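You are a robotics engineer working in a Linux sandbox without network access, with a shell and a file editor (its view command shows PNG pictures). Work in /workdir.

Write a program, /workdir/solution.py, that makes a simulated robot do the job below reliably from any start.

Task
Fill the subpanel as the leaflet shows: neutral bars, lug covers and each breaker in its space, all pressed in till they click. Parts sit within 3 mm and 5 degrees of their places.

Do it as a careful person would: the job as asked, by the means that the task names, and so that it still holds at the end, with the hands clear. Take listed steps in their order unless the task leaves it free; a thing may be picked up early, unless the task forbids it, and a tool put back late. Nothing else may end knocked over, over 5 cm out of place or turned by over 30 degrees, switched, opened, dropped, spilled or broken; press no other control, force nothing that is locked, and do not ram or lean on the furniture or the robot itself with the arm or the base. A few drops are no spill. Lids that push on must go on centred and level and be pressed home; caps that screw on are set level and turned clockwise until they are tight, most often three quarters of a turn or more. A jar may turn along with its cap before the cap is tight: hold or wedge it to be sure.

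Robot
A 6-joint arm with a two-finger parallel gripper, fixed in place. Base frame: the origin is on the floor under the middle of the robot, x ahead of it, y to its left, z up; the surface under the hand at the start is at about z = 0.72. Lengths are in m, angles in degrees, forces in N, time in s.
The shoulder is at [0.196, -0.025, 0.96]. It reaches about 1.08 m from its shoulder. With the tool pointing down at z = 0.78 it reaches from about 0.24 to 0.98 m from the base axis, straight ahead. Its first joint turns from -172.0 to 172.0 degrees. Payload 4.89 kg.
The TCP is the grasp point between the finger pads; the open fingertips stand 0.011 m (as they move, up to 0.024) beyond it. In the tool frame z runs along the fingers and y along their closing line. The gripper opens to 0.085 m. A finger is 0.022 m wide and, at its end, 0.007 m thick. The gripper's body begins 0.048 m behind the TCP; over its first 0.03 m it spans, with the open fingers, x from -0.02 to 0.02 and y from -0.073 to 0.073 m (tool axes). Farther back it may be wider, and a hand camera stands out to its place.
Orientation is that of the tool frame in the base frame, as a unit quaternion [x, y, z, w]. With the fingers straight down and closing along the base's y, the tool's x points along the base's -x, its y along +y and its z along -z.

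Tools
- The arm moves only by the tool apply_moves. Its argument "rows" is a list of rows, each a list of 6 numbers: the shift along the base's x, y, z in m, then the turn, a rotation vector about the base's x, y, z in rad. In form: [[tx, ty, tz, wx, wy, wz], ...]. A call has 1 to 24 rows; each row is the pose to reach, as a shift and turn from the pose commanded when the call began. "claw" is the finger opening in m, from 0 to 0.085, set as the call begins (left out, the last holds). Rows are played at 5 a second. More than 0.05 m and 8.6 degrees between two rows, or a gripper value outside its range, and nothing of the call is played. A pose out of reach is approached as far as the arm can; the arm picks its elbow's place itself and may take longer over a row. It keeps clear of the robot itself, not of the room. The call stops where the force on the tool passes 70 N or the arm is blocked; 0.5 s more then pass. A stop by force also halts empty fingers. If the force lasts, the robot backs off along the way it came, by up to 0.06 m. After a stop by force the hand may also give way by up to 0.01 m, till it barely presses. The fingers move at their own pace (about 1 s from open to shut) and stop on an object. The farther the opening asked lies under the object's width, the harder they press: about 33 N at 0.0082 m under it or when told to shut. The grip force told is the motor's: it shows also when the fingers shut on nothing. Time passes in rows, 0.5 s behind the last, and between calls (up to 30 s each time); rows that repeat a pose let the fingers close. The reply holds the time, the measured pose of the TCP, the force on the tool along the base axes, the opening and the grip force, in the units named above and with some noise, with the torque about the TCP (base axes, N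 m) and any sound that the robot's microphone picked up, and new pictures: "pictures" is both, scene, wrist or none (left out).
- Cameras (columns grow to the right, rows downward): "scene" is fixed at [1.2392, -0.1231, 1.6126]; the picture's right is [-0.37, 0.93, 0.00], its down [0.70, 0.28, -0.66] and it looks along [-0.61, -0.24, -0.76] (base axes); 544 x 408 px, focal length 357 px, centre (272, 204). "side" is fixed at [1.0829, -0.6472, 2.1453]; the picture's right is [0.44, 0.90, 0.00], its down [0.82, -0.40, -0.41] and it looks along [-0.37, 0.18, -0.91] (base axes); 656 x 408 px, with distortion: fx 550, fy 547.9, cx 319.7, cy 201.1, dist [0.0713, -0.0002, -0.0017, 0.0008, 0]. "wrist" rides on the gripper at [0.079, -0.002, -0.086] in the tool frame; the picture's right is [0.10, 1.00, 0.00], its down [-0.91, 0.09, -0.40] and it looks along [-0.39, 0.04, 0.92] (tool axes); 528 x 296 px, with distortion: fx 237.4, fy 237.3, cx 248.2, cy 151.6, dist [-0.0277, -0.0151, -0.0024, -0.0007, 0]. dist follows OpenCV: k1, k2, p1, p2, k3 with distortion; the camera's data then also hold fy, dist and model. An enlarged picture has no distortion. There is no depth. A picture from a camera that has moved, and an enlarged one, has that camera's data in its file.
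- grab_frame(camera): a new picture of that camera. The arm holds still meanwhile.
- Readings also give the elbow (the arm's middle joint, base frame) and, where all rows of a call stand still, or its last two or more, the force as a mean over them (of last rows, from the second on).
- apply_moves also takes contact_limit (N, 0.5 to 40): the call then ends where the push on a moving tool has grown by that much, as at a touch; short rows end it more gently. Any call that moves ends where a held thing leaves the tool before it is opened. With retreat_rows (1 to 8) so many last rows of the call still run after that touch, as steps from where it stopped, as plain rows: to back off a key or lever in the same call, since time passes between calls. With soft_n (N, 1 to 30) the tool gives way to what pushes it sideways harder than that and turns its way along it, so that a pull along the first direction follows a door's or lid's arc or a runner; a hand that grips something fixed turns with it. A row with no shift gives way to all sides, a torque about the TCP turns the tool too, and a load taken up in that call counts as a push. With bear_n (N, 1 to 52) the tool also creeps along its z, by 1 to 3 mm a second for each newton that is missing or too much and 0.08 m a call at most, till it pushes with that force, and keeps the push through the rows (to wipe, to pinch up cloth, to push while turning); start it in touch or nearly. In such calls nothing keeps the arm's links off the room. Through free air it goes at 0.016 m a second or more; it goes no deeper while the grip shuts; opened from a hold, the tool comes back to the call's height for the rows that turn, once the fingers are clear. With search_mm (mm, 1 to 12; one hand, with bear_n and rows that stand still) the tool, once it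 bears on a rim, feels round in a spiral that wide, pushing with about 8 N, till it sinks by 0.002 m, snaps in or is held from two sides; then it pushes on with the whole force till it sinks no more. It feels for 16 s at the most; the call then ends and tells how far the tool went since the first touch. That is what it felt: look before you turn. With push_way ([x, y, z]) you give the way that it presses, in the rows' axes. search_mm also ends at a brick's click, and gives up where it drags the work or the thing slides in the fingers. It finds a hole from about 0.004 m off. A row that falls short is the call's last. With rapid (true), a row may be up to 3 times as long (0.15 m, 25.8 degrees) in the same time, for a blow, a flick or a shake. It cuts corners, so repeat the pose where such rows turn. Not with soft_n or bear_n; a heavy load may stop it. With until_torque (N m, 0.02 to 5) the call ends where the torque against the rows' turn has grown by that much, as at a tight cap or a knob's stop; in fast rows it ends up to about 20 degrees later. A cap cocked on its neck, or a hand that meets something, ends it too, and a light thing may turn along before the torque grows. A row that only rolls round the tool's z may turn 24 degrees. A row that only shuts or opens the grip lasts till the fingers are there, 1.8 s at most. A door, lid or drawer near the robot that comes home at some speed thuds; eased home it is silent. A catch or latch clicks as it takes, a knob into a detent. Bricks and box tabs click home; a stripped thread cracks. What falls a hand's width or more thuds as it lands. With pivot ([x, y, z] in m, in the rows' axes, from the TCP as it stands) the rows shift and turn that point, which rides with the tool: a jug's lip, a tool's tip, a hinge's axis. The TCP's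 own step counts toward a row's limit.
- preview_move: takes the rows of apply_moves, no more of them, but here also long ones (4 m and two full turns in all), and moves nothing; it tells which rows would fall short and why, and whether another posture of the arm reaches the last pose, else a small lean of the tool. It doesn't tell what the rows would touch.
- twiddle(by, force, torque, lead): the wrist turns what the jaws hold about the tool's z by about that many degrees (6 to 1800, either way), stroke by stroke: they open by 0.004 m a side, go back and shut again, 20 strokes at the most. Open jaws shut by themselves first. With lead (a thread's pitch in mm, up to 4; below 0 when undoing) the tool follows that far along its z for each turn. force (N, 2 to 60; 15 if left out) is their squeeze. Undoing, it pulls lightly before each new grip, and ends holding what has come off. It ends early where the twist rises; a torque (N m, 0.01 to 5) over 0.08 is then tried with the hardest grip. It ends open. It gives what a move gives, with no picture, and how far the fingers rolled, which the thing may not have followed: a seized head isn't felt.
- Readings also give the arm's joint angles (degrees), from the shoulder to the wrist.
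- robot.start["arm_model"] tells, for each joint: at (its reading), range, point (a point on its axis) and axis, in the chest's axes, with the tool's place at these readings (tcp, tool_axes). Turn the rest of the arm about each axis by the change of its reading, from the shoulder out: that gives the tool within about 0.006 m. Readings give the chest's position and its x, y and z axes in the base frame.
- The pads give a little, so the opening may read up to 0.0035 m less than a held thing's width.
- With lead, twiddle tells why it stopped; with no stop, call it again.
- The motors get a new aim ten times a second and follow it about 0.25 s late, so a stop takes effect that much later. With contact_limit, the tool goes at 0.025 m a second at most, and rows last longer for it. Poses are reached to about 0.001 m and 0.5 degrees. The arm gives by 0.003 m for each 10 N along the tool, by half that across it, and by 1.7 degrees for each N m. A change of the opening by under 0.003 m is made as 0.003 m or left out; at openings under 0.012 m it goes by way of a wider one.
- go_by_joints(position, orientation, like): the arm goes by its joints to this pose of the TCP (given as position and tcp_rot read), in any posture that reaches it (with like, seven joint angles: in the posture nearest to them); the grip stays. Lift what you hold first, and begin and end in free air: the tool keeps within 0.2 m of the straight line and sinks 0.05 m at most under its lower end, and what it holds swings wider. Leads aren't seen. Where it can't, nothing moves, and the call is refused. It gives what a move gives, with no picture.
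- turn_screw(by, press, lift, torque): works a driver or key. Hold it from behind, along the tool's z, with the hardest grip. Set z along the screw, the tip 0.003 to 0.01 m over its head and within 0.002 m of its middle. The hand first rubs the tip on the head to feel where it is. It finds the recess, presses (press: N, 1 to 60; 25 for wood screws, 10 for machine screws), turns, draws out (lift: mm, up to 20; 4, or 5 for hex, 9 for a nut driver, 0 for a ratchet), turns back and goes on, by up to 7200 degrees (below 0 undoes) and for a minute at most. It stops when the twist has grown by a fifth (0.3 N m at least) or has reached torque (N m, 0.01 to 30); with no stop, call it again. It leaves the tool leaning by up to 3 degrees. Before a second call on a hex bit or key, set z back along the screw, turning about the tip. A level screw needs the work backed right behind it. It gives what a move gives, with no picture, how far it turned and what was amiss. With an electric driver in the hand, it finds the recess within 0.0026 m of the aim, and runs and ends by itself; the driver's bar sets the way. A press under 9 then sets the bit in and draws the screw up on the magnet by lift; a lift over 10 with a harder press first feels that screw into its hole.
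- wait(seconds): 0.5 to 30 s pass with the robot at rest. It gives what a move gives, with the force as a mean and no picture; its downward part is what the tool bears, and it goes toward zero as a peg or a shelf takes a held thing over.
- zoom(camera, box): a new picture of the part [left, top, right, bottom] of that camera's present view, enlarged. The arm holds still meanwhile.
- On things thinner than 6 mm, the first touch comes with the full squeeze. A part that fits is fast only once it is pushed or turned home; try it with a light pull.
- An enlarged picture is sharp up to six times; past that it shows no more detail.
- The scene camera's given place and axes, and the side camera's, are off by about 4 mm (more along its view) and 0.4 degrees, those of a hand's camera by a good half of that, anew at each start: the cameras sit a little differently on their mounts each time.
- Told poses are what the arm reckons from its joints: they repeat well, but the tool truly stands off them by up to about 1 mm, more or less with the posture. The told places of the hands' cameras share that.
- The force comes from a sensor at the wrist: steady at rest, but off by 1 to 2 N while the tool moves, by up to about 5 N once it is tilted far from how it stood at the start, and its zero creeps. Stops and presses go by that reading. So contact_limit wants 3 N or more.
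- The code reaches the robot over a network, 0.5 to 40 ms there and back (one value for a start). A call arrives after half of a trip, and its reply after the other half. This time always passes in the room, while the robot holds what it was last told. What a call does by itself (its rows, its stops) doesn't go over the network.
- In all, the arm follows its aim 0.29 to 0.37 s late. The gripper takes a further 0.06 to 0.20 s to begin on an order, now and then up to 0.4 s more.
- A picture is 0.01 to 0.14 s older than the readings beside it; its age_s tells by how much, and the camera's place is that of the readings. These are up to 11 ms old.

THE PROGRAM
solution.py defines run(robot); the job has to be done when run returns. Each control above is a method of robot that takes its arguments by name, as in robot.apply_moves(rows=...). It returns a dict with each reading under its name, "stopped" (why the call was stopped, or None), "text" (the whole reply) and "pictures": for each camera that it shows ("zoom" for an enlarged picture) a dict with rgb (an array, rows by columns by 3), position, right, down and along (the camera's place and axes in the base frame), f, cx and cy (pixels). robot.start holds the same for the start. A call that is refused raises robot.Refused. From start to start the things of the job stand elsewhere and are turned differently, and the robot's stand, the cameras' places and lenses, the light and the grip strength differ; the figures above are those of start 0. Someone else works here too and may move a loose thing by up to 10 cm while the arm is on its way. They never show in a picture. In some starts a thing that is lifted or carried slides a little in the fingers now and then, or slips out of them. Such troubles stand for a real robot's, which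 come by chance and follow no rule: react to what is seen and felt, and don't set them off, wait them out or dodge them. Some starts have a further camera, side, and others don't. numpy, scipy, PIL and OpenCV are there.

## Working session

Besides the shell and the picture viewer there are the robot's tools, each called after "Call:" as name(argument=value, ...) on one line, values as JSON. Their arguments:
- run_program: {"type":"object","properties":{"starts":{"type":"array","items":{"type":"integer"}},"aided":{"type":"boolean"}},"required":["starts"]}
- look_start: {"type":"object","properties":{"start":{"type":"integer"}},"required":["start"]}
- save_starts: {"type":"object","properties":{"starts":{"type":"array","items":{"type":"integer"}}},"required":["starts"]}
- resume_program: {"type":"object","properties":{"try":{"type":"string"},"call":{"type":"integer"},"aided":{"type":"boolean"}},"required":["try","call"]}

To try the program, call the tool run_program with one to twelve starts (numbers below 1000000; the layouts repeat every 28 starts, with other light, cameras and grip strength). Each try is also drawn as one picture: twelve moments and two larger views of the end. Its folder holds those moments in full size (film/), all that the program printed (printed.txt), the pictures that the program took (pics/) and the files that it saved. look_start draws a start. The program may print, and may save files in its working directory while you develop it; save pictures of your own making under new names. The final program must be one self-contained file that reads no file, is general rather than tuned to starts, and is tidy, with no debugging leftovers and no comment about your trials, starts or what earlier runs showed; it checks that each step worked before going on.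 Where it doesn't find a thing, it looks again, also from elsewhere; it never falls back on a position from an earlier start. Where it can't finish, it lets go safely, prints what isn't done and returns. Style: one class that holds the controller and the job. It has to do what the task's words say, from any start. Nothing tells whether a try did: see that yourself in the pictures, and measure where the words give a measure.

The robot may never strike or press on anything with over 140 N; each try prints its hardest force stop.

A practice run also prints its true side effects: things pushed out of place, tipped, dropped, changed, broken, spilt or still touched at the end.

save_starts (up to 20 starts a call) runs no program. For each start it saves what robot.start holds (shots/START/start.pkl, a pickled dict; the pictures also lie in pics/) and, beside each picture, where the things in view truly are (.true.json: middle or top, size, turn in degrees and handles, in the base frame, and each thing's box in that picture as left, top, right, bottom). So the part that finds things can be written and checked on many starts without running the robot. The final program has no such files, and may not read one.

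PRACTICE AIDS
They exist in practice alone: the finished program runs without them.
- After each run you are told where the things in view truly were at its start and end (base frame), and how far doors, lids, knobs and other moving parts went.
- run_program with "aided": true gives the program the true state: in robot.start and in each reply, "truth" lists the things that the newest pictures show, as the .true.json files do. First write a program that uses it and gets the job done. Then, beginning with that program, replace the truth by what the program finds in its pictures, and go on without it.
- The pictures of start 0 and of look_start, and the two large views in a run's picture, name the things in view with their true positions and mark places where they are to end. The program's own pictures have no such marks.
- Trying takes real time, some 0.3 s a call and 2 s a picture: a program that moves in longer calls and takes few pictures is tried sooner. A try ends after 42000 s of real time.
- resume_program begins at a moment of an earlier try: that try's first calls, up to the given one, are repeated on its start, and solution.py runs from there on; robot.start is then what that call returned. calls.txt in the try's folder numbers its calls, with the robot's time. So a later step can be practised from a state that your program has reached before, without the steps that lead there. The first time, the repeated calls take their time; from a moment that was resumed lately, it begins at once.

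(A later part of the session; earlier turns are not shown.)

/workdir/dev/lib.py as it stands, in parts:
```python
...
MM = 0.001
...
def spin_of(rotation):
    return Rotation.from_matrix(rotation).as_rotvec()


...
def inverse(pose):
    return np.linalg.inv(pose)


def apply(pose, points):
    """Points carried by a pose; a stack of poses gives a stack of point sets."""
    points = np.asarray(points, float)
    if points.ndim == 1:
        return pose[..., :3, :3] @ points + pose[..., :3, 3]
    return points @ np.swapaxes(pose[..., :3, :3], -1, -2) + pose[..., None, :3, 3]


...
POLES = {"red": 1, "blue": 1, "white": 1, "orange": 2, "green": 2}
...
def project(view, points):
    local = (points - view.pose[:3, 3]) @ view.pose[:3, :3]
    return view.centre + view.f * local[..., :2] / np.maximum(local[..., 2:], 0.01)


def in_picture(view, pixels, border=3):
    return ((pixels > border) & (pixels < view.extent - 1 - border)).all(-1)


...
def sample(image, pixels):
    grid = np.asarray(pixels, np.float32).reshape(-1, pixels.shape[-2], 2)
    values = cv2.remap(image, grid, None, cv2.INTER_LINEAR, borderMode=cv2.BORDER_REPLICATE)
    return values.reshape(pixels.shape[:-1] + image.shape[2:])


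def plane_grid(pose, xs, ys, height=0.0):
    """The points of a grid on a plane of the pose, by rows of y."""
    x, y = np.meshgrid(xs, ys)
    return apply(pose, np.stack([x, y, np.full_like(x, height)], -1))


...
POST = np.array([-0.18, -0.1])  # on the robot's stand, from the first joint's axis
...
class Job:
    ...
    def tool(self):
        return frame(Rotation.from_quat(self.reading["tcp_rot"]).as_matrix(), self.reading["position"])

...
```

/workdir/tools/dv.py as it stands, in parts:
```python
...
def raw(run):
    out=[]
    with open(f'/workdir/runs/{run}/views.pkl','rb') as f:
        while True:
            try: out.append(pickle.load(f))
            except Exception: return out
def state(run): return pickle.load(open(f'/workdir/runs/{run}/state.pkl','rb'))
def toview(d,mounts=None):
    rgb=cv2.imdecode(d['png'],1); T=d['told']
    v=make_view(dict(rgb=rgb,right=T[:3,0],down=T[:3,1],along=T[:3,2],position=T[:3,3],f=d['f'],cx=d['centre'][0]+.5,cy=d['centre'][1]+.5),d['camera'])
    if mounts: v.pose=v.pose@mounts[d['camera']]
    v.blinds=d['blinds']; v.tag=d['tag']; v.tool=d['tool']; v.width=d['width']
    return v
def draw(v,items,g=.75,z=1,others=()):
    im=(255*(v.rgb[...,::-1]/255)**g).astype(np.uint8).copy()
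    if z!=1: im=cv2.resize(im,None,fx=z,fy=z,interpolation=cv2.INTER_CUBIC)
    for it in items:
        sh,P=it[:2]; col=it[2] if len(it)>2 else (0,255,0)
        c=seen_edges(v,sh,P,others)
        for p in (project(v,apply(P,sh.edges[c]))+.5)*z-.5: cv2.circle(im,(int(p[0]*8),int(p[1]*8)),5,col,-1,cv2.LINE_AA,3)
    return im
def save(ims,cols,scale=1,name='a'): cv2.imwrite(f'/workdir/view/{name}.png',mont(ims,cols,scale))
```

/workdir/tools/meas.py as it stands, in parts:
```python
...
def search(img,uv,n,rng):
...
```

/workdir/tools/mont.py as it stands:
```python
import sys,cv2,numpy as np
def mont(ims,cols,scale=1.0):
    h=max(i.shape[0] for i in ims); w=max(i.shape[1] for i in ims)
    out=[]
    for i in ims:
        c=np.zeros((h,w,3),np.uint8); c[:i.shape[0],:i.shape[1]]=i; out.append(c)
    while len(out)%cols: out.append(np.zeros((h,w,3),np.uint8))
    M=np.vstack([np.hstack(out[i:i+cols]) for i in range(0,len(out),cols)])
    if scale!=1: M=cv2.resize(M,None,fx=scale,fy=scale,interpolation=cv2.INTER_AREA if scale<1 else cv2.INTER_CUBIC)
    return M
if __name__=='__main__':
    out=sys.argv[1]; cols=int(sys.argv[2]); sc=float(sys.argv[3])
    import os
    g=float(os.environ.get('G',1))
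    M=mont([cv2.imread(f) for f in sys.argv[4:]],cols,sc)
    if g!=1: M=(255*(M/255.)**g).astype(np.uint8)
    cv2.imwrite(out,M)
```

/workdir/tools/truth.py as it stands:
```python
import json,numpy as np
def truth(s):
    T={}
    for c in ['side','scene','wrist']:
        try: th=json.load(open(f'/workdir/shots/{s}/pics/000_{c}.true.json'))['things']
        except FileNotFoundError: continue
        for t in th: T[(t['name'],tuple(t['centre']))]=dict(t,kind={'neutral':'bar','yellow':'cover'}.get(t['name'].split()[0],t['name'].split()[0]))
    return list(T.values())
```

Call:
run_program(starts=[4,5,8,9,15,21,24,27,23,12], aided=true)

```text
start 4: the program ran to its end; ended at 127 s after 95 calls; force stops 0; side effects: none; picture: runs/011_start4/film.png
truly, at the start (base frame, m): neutral bar middle [0.309, -0.478, 0.737], turned 125.0 degrees; neutral bar middle [0.687, -0.025, 0.74], turned -167.0 degrees; yellow lug cover middle [0.197, -0.567, 0.742], turned -11.0 degrees; yellow lug cover middle [0.603, 0.002, 0.73], turned -140.0 degrees; orange double breaker middle [0.408, -0.536, 0.764], turned -129.0 degrees; red breaker middle [0.327, -0.637, 0.764], turned 51.0 degrees; red breaker middle [0.271, -0.578, 0.743], turned 178.0 degrees; white breaker middle [0.416, -0.739, 0.743], turned -129.0 degrees; blue breaker middle [0.464, -0.641, 0.764], turned -129.0 degrees; blue breaker middle [0.501, -0.595, 0.764], turned 51.0 degrees; red breaker middle [0.798, -0.051, 0.764], turned -129.0 degrees; blue breaker middle [0.799, -0.165, 0.764], turned 133.0 degrees; white breaker middle [0.835, -0.006, 0.764], turned -129.0 degrees; red breaker middle [0.904, -0.093, 0.764], turned -129.0 degrees; blue breaker middle [0.868,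 -0.139, 0.764], turned -129.0 degrees; green double breaker middle [0.715, -0.078, 0.756], turned -39.0 degrees
truly, at the end (base frame, m): neutral bar middle [0.309, -0.478, 0.737], turned 125.0 degrees; neutral bar middle [0.687, -0.025, 0.74], turned -167.0 degrees; yellow lug cover middle [0.197, -0.567, 0.742], turned -11.0 degrees; yellow lug cover middle [0.603, 0.002, 0.73], turned -140.0 degrees; orange double breaker middle [0.408, -0.536, 0.764], turned -129.0 degrees; red breaker middle [0.327, -0.637, 0.764], turned 51.0 degrees; red breaker middle [0.271, -0.578, 0.743], turned 179.0 degrees; white breaker middle [0.416, -0.739, 0.743], turned -129.0 degrees; blue breaker middle [0.464, -0.641, 0.764], turned -129.0 degrees; blue breaker middle [0.501, -0.595, 0.764], turned 51.0 degrees; red breaker middle [0.798, -0.051, 0.764], turned -129.0 degrees; blue breaker middle [0.799, -0.165, 0.764], turned 133.0 degrees; white breaker middle [0.835, -0.006, 0.764], turned -129.0 degrees; red breaker middle [0.904, -0.093, 0.764], turned -129.0 degrees; blue breaker middle [0.868, -0.139, 0.764], turned -129.0 degrees; green double breaker middle [0.715, -0.078, 0.756], turned -41.0 degrees

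start 5: the program ran to its end; ended at 125 s after 93 calls; force stops 0; side effects: none; picture: runs/011_start5/film.png
truly, at the start (base frame, m): neutral bar middle [0.239, -0.563, 0.743], turned 112.0 degrees; neutral bar middle [0.62, -0.137, 0.746], turned -11.0 degrees; yellow lug cover middle [0.201, -0.645, 0.749], turned 10.0 degrees; yellow lug cover middle [0.699, 0.004, 0.743], turned 100.0 degrees; orange double breaker middle [0.681, -0.208, 0.77], turned -131.0 degrees; red breaker middle [0.414, -0.673, 0.77], turned -131.0 degrees; red breaker middle [0.243, -0.707, 0.77], turned 49.0 degrees; white breaker middle [0.346, -0.83, 0.75], turned -108.0 degrees; blue breaker middle [0.376, -0.716, 0.77], turned -131.0 degrees; blue breaker middle [0.726, -0.157, 0.77], turned -131.0 degrees; red breaker middle [0.79, -0.245, 0.77], turned -131.0 degrees; blue breaker middle [0.752, -0.288, 0.77], turned -131.0 degrees; white breaker middle [0.603, -0.022, 0.745], turned 139.0 degrees; red breaker middle [0.763, -0.114, 0.77], turned 50.0 degrees; blue breaker middle [0.281, -0.664, 0.77], turned 49.0 degrees; green double breaker middle [0.326, -0.612, 0.77], turned -131.0 degrees
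truly, at the end (base frame, m): neutral bar middle [0.239, -0.563, 0.743], turned 112.0 degrees; neutral bar middle [0.62, -0.137, 0.746], turned -11.0 degrees; yellow lug cover middle [0.201, -0.645, 0.749], turned 10.0 degrees; yellow lug cover middle [0.699, 0.004, 0.743], turned 100.0 degrees; orange double breaker middle [0.681, -0.208, 0.77], turned -131.0 degrees; red breaker middle [0.414, -0.673, 0.77], turned -131.0 degrees; red breaker middle [0.243, -0.707, 0.77], turned 49.0 degrees; white breaker middle [0.346, -0.83, 0.75], turned -108.0 degrees; blue breaker middle [0.376, -0.716, 0.77], turned -131.0 degrees; blue breaker middle [0.726, -0.157, 0.77], turned -131.0 degrees; red breaker middle [0.79, -0.245, 0.77], turned -131.0 degrees; blue breaker middle [0.752, -0.288, 0.77], turned -131.0 degrees; white breaker middle [0.603, -0.022, 0.745], turned 139.0 degrees; red breaker middle [0.763, -0.114, 0.77], turned 50.0 degrees; blue breaker middle [0.281, -0.664, 0.77], turned 49.0 degrees; green double breaker middle [0.326, -0.612, 0.77], turned -131.0 degrees

start 8: the program ran to its end; ended at 128 s after 93 calls; force stops 0; side effects: none; picture: runs/011_start8/film.png
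truly, at the start (base frame, m): neutral bar middle [0.286, -0.642, 0.743], turned 51.0 degrees; neutral bar middle [0.671, -0.055, 0.748], turned -40.0 degrees; yellow lug cover middle [0.251, -0.621, 0.737], turned 157.0 degrees; yellow lug cover middle [0.729, 0.081, 0.751], turned -174.0 degrees; orange double breaker middle [0.414, -0.532, 0.772], turned -128.0 degrees; red breaker middle [0.502, -0.589, 0.772], turned -130.0 degrees; red breaker middle [0.466, -0.632, 0.772], turned 50.0 degrees; white breaker middle [0.41, -0.769, 0.745], turned -130.0 degrees; blue breaker middle [0.371, -0.583, 0.772], turned 50.0 degrees; blue breaker middle [0.33, -0.703, 0.745], turned -130.0 degrees; red breaker middle [0.86, -0.158, 0.772], turned -130.0 degrees; blue breaker middle [0.824, -0.201, 0.772], turned -130.0 degrees; white breaker middle [0.76, -0.361, 0.751], turned -44.0 degrees; red breaker middle [0.83, -0.03, 0.772], turned -130.0 degrees; blue breaker middle [0.794, -0.073, 0.772], turned -130.0 degrees; green double breaker middle [0.752, -0.125, 0.772], turned -130.0 degrees
truly, at the end (base frame, m): neutral bar middle [0.286, -0.642, 0.743], turned 51.0 degrees; neutral bar middle [0.671, -0.055, 0.748], turned -40.0 degrees; yellow lug cover middle [0.251, -0.621, 0.737], turned 157.0 degrees; yellow lug cover middle [0.729, 0.081, 0.751], turned -174.0 degrees; orange double breaker middle [0.414, -0.532, 0.772], turned -128.0 degrees; red breaker middle [0.502, -0.589, 0.772], turned -130.0 degrees; red breaker middle [0.466, -0.632, 0.772], turned 50.0 degrees; white breaker middle [0.41, -0.769, 0.745], turned -130.0 degrees; blue breaker middle [0.371, -0.583, 0.772], turned 50.0 degrees; blue breaker middle [0.33, -0.703, 0.745], turned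 -130.0 degrees; red breaker middle [0.86, -0.158, 0.772], turned -130.0 degrees; blue breaker middle [0.824, -0.201, 0.772], turned -130.0 degrees; white breaker middle [0.76, -0.361, 0.751], turned -44.0 degrees; red breaker middle [0.83, -0.03, 0.772], turned -130.0 degrees; blue breaker middle [0.794, -0.073, 0.772], turned -130.0 degrees; green double breaker middle [0.752, -0.125, 0.772], turned -130.0 degrees

start 9: the program ran to its end; ended at 126 s after 89 calls; force stops 0; side effects: none; picture: runs/011_start9/film.png
truly, at the start (base frame, m): neutral bar middle [0.227, -0.573, 0.743], turned 85.0 degrees; neutral bar middle [0.621, -0.077, 0.74], turned -11.0 degrees; yellow lug cover middle [0.206, -0.66, 0.745], turned -62.0 degrees; yellow lug cover middle [0.513, -0.08, 0.733], turned 75.0 degrees; orange double breaker middle [0.317, -0.62, 0.767], turned -129.0 degrees; red breaker middle [0.274, -0.672, 0.767], turned 51.0 degrees; red breaker middle [0.698, -0.156, 0.767], turned -129.0 degrees; white breaker middle [0.309, -0.836, 0.743], turned -129.0 degrees; blue breaker middle [0.801, -0.197, 0.767], turned -129.0 degrees; blue breaker middle [0.145, -0.686, 0.746], turned -146.0 degrees; red breaker middle [0.37, -0.721, 0.767], turned 52.0 degrees; blue breaker middle [0.679, -0.25, 0.747], turned -34.0 degrees; white breaker middle [0.765, -0.241, 0.767], turned 51.0 degrees; red breaker middle [0.677, 0.01, 0.739], turned 51.0 degrees; blue breaker middle [0.406, -0.678, 0.767], turned 51.0 degrees; green double breaker middle [0.632, -0.176, 0.758], turned 53.0 degrees
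truly, at the end (base frame, m): neutral bar middle [0.227, -0.573, 0.743], turned 85.0 degrees; neutral bar middle [0.621, -0.077, 0.74], turned -11.0 degrees; yellow lug cover middle [0.206, -0.66, 0.745], turned -62.0 degrees; yellow lug cover middle [0.513, -0.08, 0.733], turned 75.0 degrees; orange double breaker middle [0.317, -0.62, 0.767], turned -129.0 degrees; red breaker middle [0.274, -0.672, 0.767], turned 51.0 degrees; red breaker middle [0.698, -0.156, 0.767], turned -129.0 degrees; white breaker middle [0.309, -0.836, 0.743], turned -129.0 degrees; blue breaker middle [0.801, -0.197, 0.767], turned -129.0 degrees; blue breaker middle [0.145, -0.686, 0.746], turned -146.0 degrees; red breaker middle [0.37, -0.721, 0.767], turned 52.0 degrees; blue breaker middle [0.679, -0.25, 0.747], turned -34.0 degrees; white breaker middle [0.765, -0.241, 0.767], turned 51.0 degrees; red breaker middle [0.677, 0.01, 0.739], turned 51.0 degrees; blue breaker middle [0.406, -0.678, 0.767], turned 51.0 degrees; green double breaker middle [0.632, -0.176, 0.758], turned 59.0 degrees

start 15: the program ran to its end; ended at 128 s after 93 calls; force stops 0; side effects: none; picture: runs/011_start15/film.png
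truly, at the start (base frame, m): neutral bar middle [0.232, -0.551, 0.747], turned 15.0 degrees; neutral bar middle [0.637, -0.143, 0.747], turned 135.0 degrees; yellow lug cover middle [0.163, -0.631, 0.75], turned -152.0 degrees; yellow lug cover middle [0.589, -0.15, 0.75], turned 152.0 degrees; orange double breaker middle [0.334, -0.604, 0.771], turned -134.0 degrees; red breaker middle [0.458, -0.709, 0.751], turned -51.0 degrees; red breaker middle [0.287, -0.653, 0.771], turned -134.0 degrees; white breaker middle [0.324, -0.805, 0.751], turned -125.0 degrees; blue breaker middle [0.38, -0.71, 0.771], turned -132.0 degrees; blue breaker middle [0.247, -0.694, 0.771], turned -134.0 degrees; red breaker middle [0.815, -0.258, 0.771], turned -134.0 degrees; blue breaker middle [0.775, -0.299, 0.771], turned -134.0 degrees; white breaker middle [0.819, -0.359, 0.744], turned -44.0 degrees; red breaker middle [0.794, -0.126, 0.771], turned -134.0 degrees; blue breaker middle [0.754, -0.167, 0.771], turned -134.0 degrees; green double breaker middle [0.707, -0.216, 0.771], turned -134.0 degrees
truly, at the end (base frame, m): neutral bar middle [0.232, -0.551, 0.747], turned 15.0 degrees; neutral bar middle [0.637, -0.143, 0.747], turned 135.0 degrees; yellow lug cover middle [0.163, -0.631, 0.75], turned -152.0 degrees; yellow lug cover middle [0.589, -0.15, 0.75], turned 152.0 degrees; orange double breaker middle [0.334, -0.604, 0.771], turned -134.0 degrees; red breaker middle [0.458, -0.709, 0.751], turned -51.0 degrees; red breaker middle [0.287, -0.653, 0.771], turned -134.0 degrees; white breaker middle [0.324, -0.805, 0.751], turned -126.0 degrees; blue breaker middle [0.38, -0.71, 0.771], turned -132.0 degrees; blue breaker middle [0.247, -0.694, 0.771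], turned -134.0 degrees; red breaker middle [0.815, -0.258, 0.771], turned -134.0 degrees; blue breaker middle [0.775, -0.299, 0.771], turned -134.0 degrees; white breaker middle [0.819, -0.359, 0.744], turned -44.0 degrees; red breaker middle [0.794, -0.126, 0.771], turned -134.0 degrees; blue breaker middle [0.754, -0.167, 0.771], turned -134.0 degrees; green double breaker middle [0.707, -0.216, 0.771], turned -134.0 degrees

start 21: the program ran to its end; ended at 125 s after 98 calls; force stops 0; side effects: none; picture: runs/011_start21/film.png
truly, at the start (base frame, m): neutral bar middle [0.332, -0.518, 0.741], turned -42.0 degrees; neutral bar middle [0.698, -0.078, 0.741], turned -178.0 degrees; yellow lug cover middle [0.272, -0.633, 0.744], turned -47.0 degrees; yellow lug cover middle [0.66, -0.018, 0.732], turned -31.0 degrees; orange double breaker middle [0.774, -0.165, 0.765], turned -131.0 degrees; red breaker middle [0.818, -0.114, 0.765], turned 49.0 degrees; red breaker middle [0.845, -0.243, 0.765], turned -131.0 degrees; white breaker middle [0.446, -0.761, 0.744], turned -121.0 degrees; blue breaker middle [0.477, -0.666, 0.765], turned -131.0 degrees; blue breaker middle [0.326, -0.707, 0.74], turned -131.0 degrees; red breaker middle [0.514, -0.624, 0.765], turned 49.0 degrees; blue breaker middle [0.383, -0.615, 0.765], turned -131.0 degrees; white breaker middle [0.78, 0.08, 0.738], turned 55.0 degrees; red breaker middle [0.694, 0.025, 0.738], turned 139.0 degrees; blue breaker middle [0.882, -0.201, 0.765], turned -131.0 degrees; green double breaker middle [0.427, -0.564, 0.765], turned -131.0 degrees
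truly, at the end (base frame, m): neutral bar middle [0.332, -0.518, 0.741], turned -42.0 degrees; neutral bar middle [0.698, -0.078, 0.741], turned -178.0 degrees; yellow lug cover middle [0.272, -0.633, 0.744], turned -47.0 degrees; yellow lug cover middle [0.66, -0.018, 0.732], turned -31.0 degrees; orange double breaker middle [0.774, -0.165, 0.765], turned -131.0 degrees; red breaker middle [0.818, -0.114, 0.765], turned 49.0 degrees; red breaker middle [0.845, -0.243, 0.765], turned -131.0 degrees; white breaker middle [0.446, -0.761, 0.744], turned -121.0 degrees; blue breaker middle [0.477, -0.666, 0.765], turned -131.0 degrees; blue breaker middle [0.326, -0.707, 0.74], turned -131.0 degrees; red breaker middle [0.514, -0.624, 0.765], turned 49.0 degrees; blue breaker middle [0.383, -0.615, 0.765], turned -131.0 degrees; white breaker middle [0.78, 0.08, 0.738], turned 55.0 degrees; red breaker middle [0.694, 0.025, 0.738], turned 139.0 degrees; blue breaker middle [0.882, -0.201, 0.765], turned -131.0 degrees; green double breaker middle [0.427, -0.564, 0.765], turned -131.0 degrees

start 24: the program ran to its end; ended at 126 s after 93 calls; force stops 0; side effects: none; picture: runs/011_start24/film.png
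truly, at the start (base frame, m): neutral bar middle [0.196, -0.68, 0.749], turned 48.0 degrees; neutral bar middle [0.599, -0.234, 0.749], turned -43.0 degrees; yellow lug cover middle [0.164, -0.645, 0.754], turned -87.0 degrees; yellow lug cover middle [0.699, -0.046, 0.74], turned 168.0 degrees; orange double breaker middle [0.666, -0.328, 0.777], turned -137.0 degrees; red breaker middle [0.205, -0.755, 0.777], turned -137.0 degrees; red breaker middle [0.298, -0.82, 0.777], turned 43.0 degrees; white breaker middle [0.341, -0.779, 0.777], turned -137.0 degrees; blue breaker middle [0.818, -0.337, 0.777], turned 43.0 degrees; blue breaker middle [0.087, -0.782, 0.752], turned -137.0 degrees; red breaker middle [0.732, -0.418, 0.777], turned -137.0 degrees; blue breaker middle [0.255, -0.86, 0.777], turned 43.0 degrees; white breaker middle [0.775, -0.378, 0.777], turned 43.0 degrees; red breaker middle [0.761, -0.24, 0.777], turned -137.0 degrees; blue breaker middle [0.718, -0.28, 0.777], turned -137.0 degrees; green double breaker middle [0.257, -0.707, 0.777], turned -137.0 degrees
truly, at the end (base frame, m): neutral bar middle [0.196, -0.68, 0.749], turned 48.0 degrees; neutral bar middle [0.599, -0.234, 0.749], turned -43.0 degrees; yellow lug cover middle [0.164, -0.645, 0.754], turned -87.0 degrees; yellow lug cover middle [0.699, -0.046, 0.74], turned 168.0 degrees; orange double breaker middle [0.666, -0.328, 0.777], turned -137.0 degrees; red breaker middle [0.205, -0.755, 0.777], turned -137.0 degrees; red breaker middle [0.298, -0.82, 0.777], turned 43.0 degrees; white breaker middle [0.341, -0.779, 0.777], turned -137.0 degrees; blue breaker middle [0.818, -0.337, 0.777], turned 43.0 degrees; blue breaker middle [0.087, -0.782, 0.752], turned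 -137.0 degrees; red breaker middle [0.732, -0.418, 0.777], turned -137.0 degrees; blue breaker middle [0.255, -0.86, 0.777], turned 43.0 degrees; white breaker middle [0.775, -0.378, 0.777], turned 43.0 degrees; red breaker middle [0.761, -0.24, 0.777], turned -137.0 degrees; blue breaker middle [0.718, -0.28, 0.777], turned -137.0 degrees; green double breaker middle [0.257, -0.707, 0.777], turned -137.0 degrees

start 27: the program ran to its end; ended at 122 s after 96 calls; force stops 0; side effects: none; picture: runs/011_start27/film.png
truly, at the start (base frame, m): neutral bar middle [0.22, -0.573, 0.737], turned -85.0 degrees; neutral bar middle [0.688, -0.103, 0.74], turned -133.0 degrees; yellow lug cover middle [0.123, -0.66, 0.728], turned -122.0 degrees; yellow lug cover middle [0.654, -0.081, 0.743], turned 129.0 degrees; orange double breaker middle [0.747, -0.188, 0.765], turned 47.0 degrees; red breaker middle [0.795, -0.137, 0.765], turned 47.0 degrees; red breaker middle [0.42, -0.697, 0.765], turned 47.0 degrees; white breaker middle [0.348, -0.78, 0.743], turned -133.0 degrees; blue breaker middle [0.858, -0.229, 0.765], turned -133.0 degrees; blue breaker middle [0.225, -0.702, 0.737], turned -133.0 degrees; red breaker middle [0.898, -0.186, 0.765], turned 47.0 degrees; blue breaker middle [0.813, -0.31, 0.765], turned -136.0 degrees; white breaker middle [0.46, -0.655, 0.765], turned -133.0 degrees; red breaker middle [0.835, -0.094, 0.765], turned -133.0 degrees; blue breaker middle [0.324, -0.64, 0.765], turned 47.0 degrees; green double breaker middle [0.372, -0.589, 0.765], turned 47.0 degrees
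truly, at the end (base frame, m): neutral bar middle [0.22, -0.573, 0.737], turned -85.0 degrees; neutral bar middle [0.688, -0.103, 0.74], turned -133.0 degrees; yellow lug cover middle [0.123, -0.66, 0.728], turned -122.0 degrees; yellow lug cover middle [0.654, -0.081, 0.743], turned 129.0 degrees; orange double breaker middle [0.747, -0.188, 0.765], turned 47.0 degrees; red breaker middle [0.795, -0.137, 0.765], turned 47.0 degrees; red breaker middle [0.42, -0.697, 0.765], turned 47.0 degrees; white breaker middle [0.348, -0.78, 0.743], turned -133.0 degrees; blue breaker middle [0.858, -0.229, 0.765], turned -133.0 degrees; blue breaker middle [0.225, -0.702, 0.737], turned -133.0 degrees; red breaker middle [0.898, -0.186, 0.765], turned 47.0 degrees; blue breaker middle [0.813, -0.31, 0.765], turned -136.0 degrees; white breaker middle [0.46, -0.655, 0.765], turned -133.0 degrees; red breaker middle [0.835, -0.094, 0.765], turned -133.0 degrees; blue breaker middle [0.324, -0.64, 0.765], turned 47.0 degrees; green double breaker middle [0.372, -0.589, 0.765], turned 47.0 degrees

start 23: the program ran to its end; ended at 128 s after 94 calls; force stops 0; side effects: none; picture: runs/011_start23/film.png
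truly, at the start (base frame, m): neutral bar middle [0.045, -0.634, 0.743], turned -153.0 degrees; neutral bar middle [0.518, -0.269, 0.743], turned -42.0 degrees; yellow lug cover middle [0.063, -0.842, 0.734], turned 30.0 degrees; yellow lug cover middle [0.557, -0.152, 0.736], turned -96.0 degrees; orange double breaker middle [0.582, -0.361, 0.77], turned -140.0 degrees; red breaker middle [0.254, -0.779, 0.77], turned -140.0 degrees; red breaker middle [0.125, -0.751, 0.77], turned -140.0 degrees; white breaker middle [0.168, -0.853, 0.77], turned -140.0 degrees; blue breaker middle [0.685, -0.412, 0.77], turned 40.0 degrees; blue breaker middle [0.022, -0.786, 0.746], turned -140.0 degrees; red breaker middle [0.634, -0.317, 0.77], turned 40.0 degrees; blue breaker middle [0.641, -0.449, 0.77], turned -140.0 degrees; white breaker middle [0.728, -0.376, 0.77], turned -141.0 degrees; red breaker middle [0.538, -0.194, 0.749], turned 134.0 degrees; blue breaker middle [0.211, -0.816, 0.77], turned -140.0 degrees; green double breaker middle [0.176, -0.707, 0.77], turned -140.0 degrees
truly, at the end (base frame, m): neutral bar middle [0.045, -0.634, 0.743], turned -153.0 degrees; neutral bar middle [0.518, -0.269, 0.743], turned -42.0 degrees; yellow lug cover middle [0.063, -0.842, 0.734], turned 30.0 degrees; yellow lug cover middle [0.557, -0.152, 0.736], turned -96.0 degrees; orange double breaker middle [0.582, -0.361, 0.77], turned -140.0 degrees; red breaker middle [0.254, -0.779, 0.77], turned -140.0 degrees; red breaker middle [0.125, -0.751, 0.77], turned -140.0 degrees; white breaker middle [0.168, -0.853, 0.77], turned -140.0 degrees; blue breaker middle [0.685, -0.412, 0.77], turned 40.0 degrees; blue breaker middle [0.022, -0.786, 0.746], turned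 -140.0 degrees; red breaker middle [0.634, -0.317, 0.77], turned 40.0 degrees; blue breaker middle [0.641, -0.449, 0.77], turned -140.0 degrees; white breaker middle [0.728, -0.376, 0.77], turned -141.0 degrees; red breaker middle [0.538, -0.194, 0.749], turned 134.0 degrees; blue breaker middle [0.211, -0.816, 0.77], turned -140.0 degrees; green double breaker middle [0.176, -0.707, 0.77], turned -140.0 degrees

start 12: the program ran to its end; ended at 125 s after 93 calls; force stops 0; side effects: none; picture: runs/011_start12/film.png
truly, at the start (base frame, m): neutral bar middle [0.213, -0.665, 0.752], turned -176.0 degrees; neutral bar middle [0.645, -0.269, 0.752], turned 118.0 degrees; yellow lug cover middle [0.142, -0.725, 0.755], turned -142.0 degrees; yellow lug cover middle [0.564, -0.221, 0.742], turned 69.0 degrees; orange double breaker middle [0.283, -0.731, 0.777], turned -139.0 degrees; red breaker middle [0.856, -0.38, 0.777], turned -139.0 degrees; red breaker middle [0.767, -0.457, 0.777], turned -139.0 degrees; white breaker middle [0.228, -0.918, 0.756], turned -134.0 degrees; blue breaker middle [0.32, -0.845, 0.777], turned -139.0 degrees; blue breaker middle [0.185, -0.817, 0.777], turned -139.0 degrees; red breaker middle [0.812, -0.418, 0.777], turned -139.0 degrees; blue breaker middle [0.229, -0.778, 0.777], turned -139.0 degrees; white breaker middle [0.365, -0.806, 0.777], turned -139.0 degrees; red breaker middle [0.758, -0.155, 0.752], turned 41.0 degrees; blue breaker middle [0.758, -0.319, 0.777], turned -139.0 degrees; green double breaker middle [0.704, -0.365, 0.777], turned -139.0 degrees
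truly, at the end (base frame, m): neutral bar middle [0.213, -0.665, 0.752], turned -176.0 degrees; neutral bar middle [0.645, -0.269, 0.752], turned 118.0 degrees; yellow lug cover middle [0.142, -0.725, 0.755], turned -142.0 degrees; yellow lug cover middle [0.564, -0.221, 0.742], turned 69.0 degrees; orange double breaker middle [0.283, -0.731, 0.777], turned -139.0 degrees; red breaker middle [0.856, -0.38, 0.777], turned -139.0 degrees; red breaker middle [0.767, -0.457, 0.777], turned -139.0 degrees; white breaker middle [0.228, -0.918, 0.756], turned -134.0 degrees; blue breaker middle [0.32, -0.845, 0.777], turned -139.0 degrees; blue breaker middle [0.185, -0.817, 0.777], turned -139.0 degrees; red breaker middle [0.812, -0.418, 0.777], turned -139.0 degrees; blue breaker middle [0.229, -0.778, 0.777], turned -139.0 degrees; white breaker middle [0.365, -0.806, 0.777], turned -139.0 degrees; red breaker middle [0.758, -0.155, 0.752], turned 41.0 degrees; blue breaker middle [0.758, -0.319, 0.777], turned -139.0 degrees; green double breaker middle [0.704, -0.365, 0.777], turned -139.0 degrees
```

```bash
cd /workdir; for d in runs/010_*; do echo $d; grep -E "seen|panel \[|Error|done" $d/log.txt | cut -c1-170; done
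```

```text
runs/010_*grep: runs/010_*/log.txt: No such file or directory
```

```bash
cd /workdir
python3 - <<'E'
import sys; sys.path.insert(0,'/workdir/tools')
from dv import *
ims=[]
for s in (4,5,8,9,12,15,21,23,24,27):
    r=f'011_start{s}'; S=state(r); L=open(f'/workdir/runs/{r}/log.txt').read()
    m=re.search(r'seen (\S+) (\S+) felt (\S+)',L); sup=re.search(r'float64\((\S{4})',L).group(1)
    up=[t for t in truth(s) if t['kind'] in POLES and t['tilt']==0]
    z=np.mean([t['centre'][2] for t in up])*1000-33.75*S['scale']
    loc=np.array([apply(inverse(S['panel']),t['centre']) for t in up])
    M=S['mounts']['wrist']
    print(s,'seen %.1f felt %.1f'%(float(m.group(1))-z,float(m.group(3))-z),'scale %.3f %.3f'%(float(m.group(2)),S['scale']),truth(s)[0]['size'][0],sup,M[:3,3]*1000,np.degrees(spin_of(M[:3,:3])),'f',round(S['start']['pictures']['wrist']['f']),'Error' in L)
    ims.append([cv2.imdecode(d['png'],1)[...,::-1] for d in raw(r) if d['tag']=='leaflet'][0])
save(ims,4,.75)
E
```

```text
4 seen -1.8 felt -1.2 scale 0.978 0.977 0.098 0.71 [-0.11  2.46  0.96] [0.04 0.04 0.16] f 160 False
5 seen -3.9 felt -1.6 scale 0.955 0.950 0.095 0.71 [-0.12  1.82 -4.6 ] [0.02 0.12 0.02] f 176 False
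8 seen -2.5 felt -1.5 scale 0.936 0.934 0.093 0.74 [0.9  1.27 0.15] [-0.18  0.02  0.13] f 184 False
9 seen -2.2 felt -1.6 scale 0.943 0.942 0.094 0.71 [-0.07  1.94  0.1 ] [-0.01 -0.13 -0.08] f 189 False
12 seen -2.2 felt -0.8 scale 0.990 0.986 0.099 0.66 [ 1.07  2.03 -0.33] [0.07 0.04 0.15] f 200 False
15 seen -1.2 felt -0.7 scale 0.952 0.951 0.095 0.68 [-0.76  0.07  2.15] [ 0.2  -0.28  0.31] f 149 False
21 seen -2.8 felt -1.8 scale 0.937 0.935 0.093 0.68 [1.05 0.17 1.04] [0.14 0.23 0.04] f 176 False
23 seen -2.9 felt -1.3 scale 0.945 0.941 0.094 0.68 [-0.32  1.07  2.16] [ 0.12 -0.23 -0.15] f 178 False
24 seen -3.5 felt -1.6 scale 0.990 0.986 0.099 0.68 [0.61 1.61 0.35] [-0.1  -0.17  0.08] f 200 False
27 seen -2.5 felt -1.4 scale 0.975 0.972 0.097 0.67 [-0.09  1.27  4.51] [ 0.01  0.08 -0.  ] f 165 False
```

View /workdir/view/a.png

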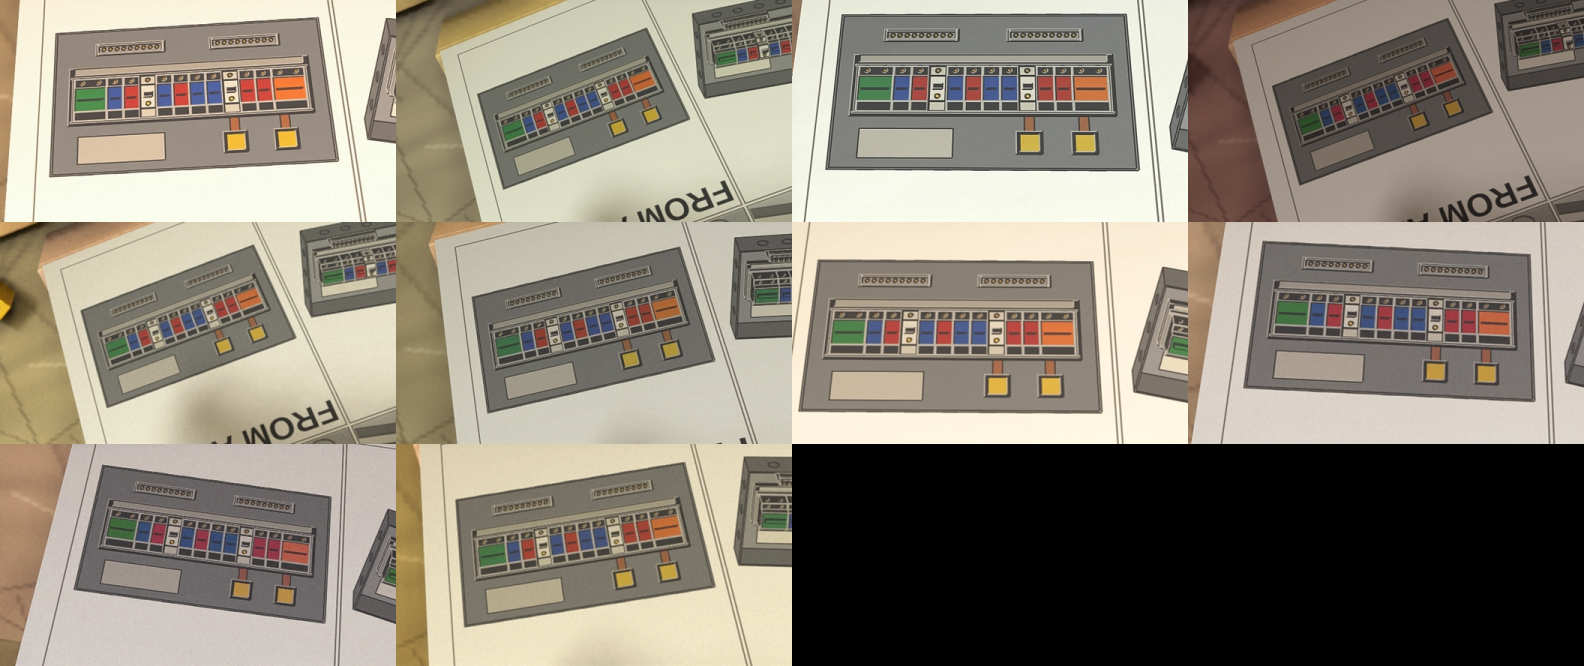

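```bash
cd /workdir && cat >> tools/dv.py <<'E'
SURVEYS=(4,5,8,9,12,15,21,23,24,27)
def survey(s,tags=('survey','front')):
    r=f'011_start{s}'; S=state(r)
    return S,[toview(d,S['mounts']) for d in raw(r) if d['tag'].startswith(tags)]
def stops(V): return [list(g) for _,g in itertools.groupby(V,lambda v:tuple(np.round(v.tool[:3,3],2)))]
def ortho(W,P,xs,ys,h=0):
    G=plane_grid(P,xs,ys,h); out=np.zeros(G.shape,np.float32)
    for v in W:
        p=project(v,G); m=in_picture(v,p); out[m]=sample(v.rgb,p)[m]
    return out
E
python3 - <<'E'
import sys; sys.path.insert(0,'/workdir/tools')
from dv import *
ims=[]
for s in SURVEYS[:6]:
    S,V=survey(s); T=stops(V)
    W=[v for k in (12,13,14,15,0,3,6,9) if k<len(T) for v in T[k]]
    o=ortho(W,S['panel'],np.arange(-.6,.6,.0015),np.arange(.36,-.23,-.0015))
    ims.append((255*(o[...,::-1]/255)**.8).astype(np.uint8))
save(ims,2)
E
```

```text
(no output)
```

View /workdir/view/a.png

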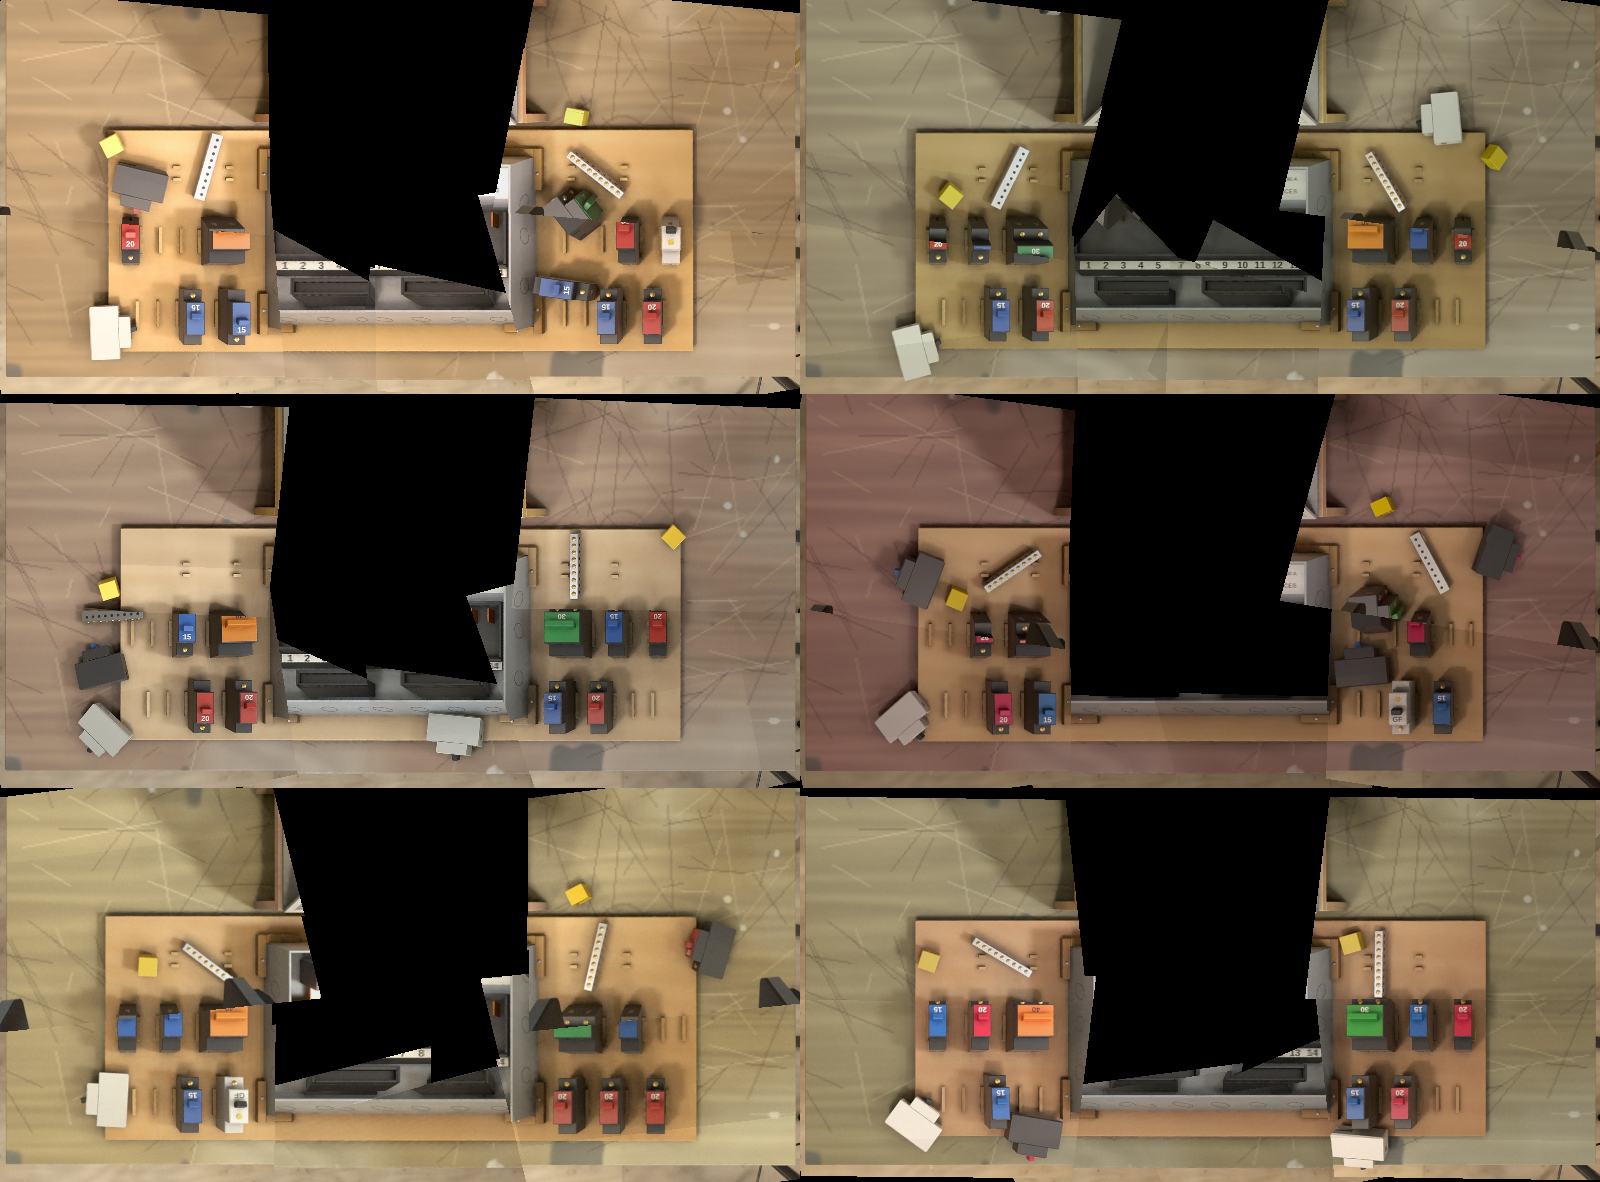

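```bash
cd /workdir && python3 - <<'E'
import sys; sys.path.insert(0,'/workdir/tools')
from dv import *
ims=[]
xs=np.arange(170,470,.5); ys=np.arange(215,-185,-.5)
acc={h:[] for h in (0,6,12)}
for s in (8,4,21,24,27,9):
    S,V=survey(s); k=S['scale']*MM
    for side in (1,-1):
      for W in stops(V):
        if W[0].tag.startswith('survey') and int(W[0].tag.split()[1])!=side: continue
        for h in acc:
            o=ortho(W,S['panel'],side*xs*k,ys*k,h*k).mean(2); m=o>0
            if m.mean()<.05: continue
            o=o/np.median(o[m]); o[~m]=np.nan; acc[h].append(o.astype(np.float16))
for h in acc:
    o=np.nanmedian(np.array(acc[h],np.float32),0); im=cv2.cvtColor(np.clip(np.nan_to_num(o)*190-50,0,255).astype(np.uint8),cv2.COLOR_GRAY2BGR)
    for x in range(180,470,20): cv2.line(im,(int((x-170)*2),0),(int((x-170)*2),8),(0,0,255)); cv2.putText(im,str(x),(int((x-170)*2)-10,20),0,.33,(0,0,255))
    for y in range(-180,215,20): cv2.line(im,(0,(215-y)*2),(8,(215-y)*2),(0,0,255)); cv2.putText(im,str(y),(10,(215-y)*2+3),0,.33,(0,0,255))
    ims.append(im)
save(ims,3)
E
```

```text
(no output)
```

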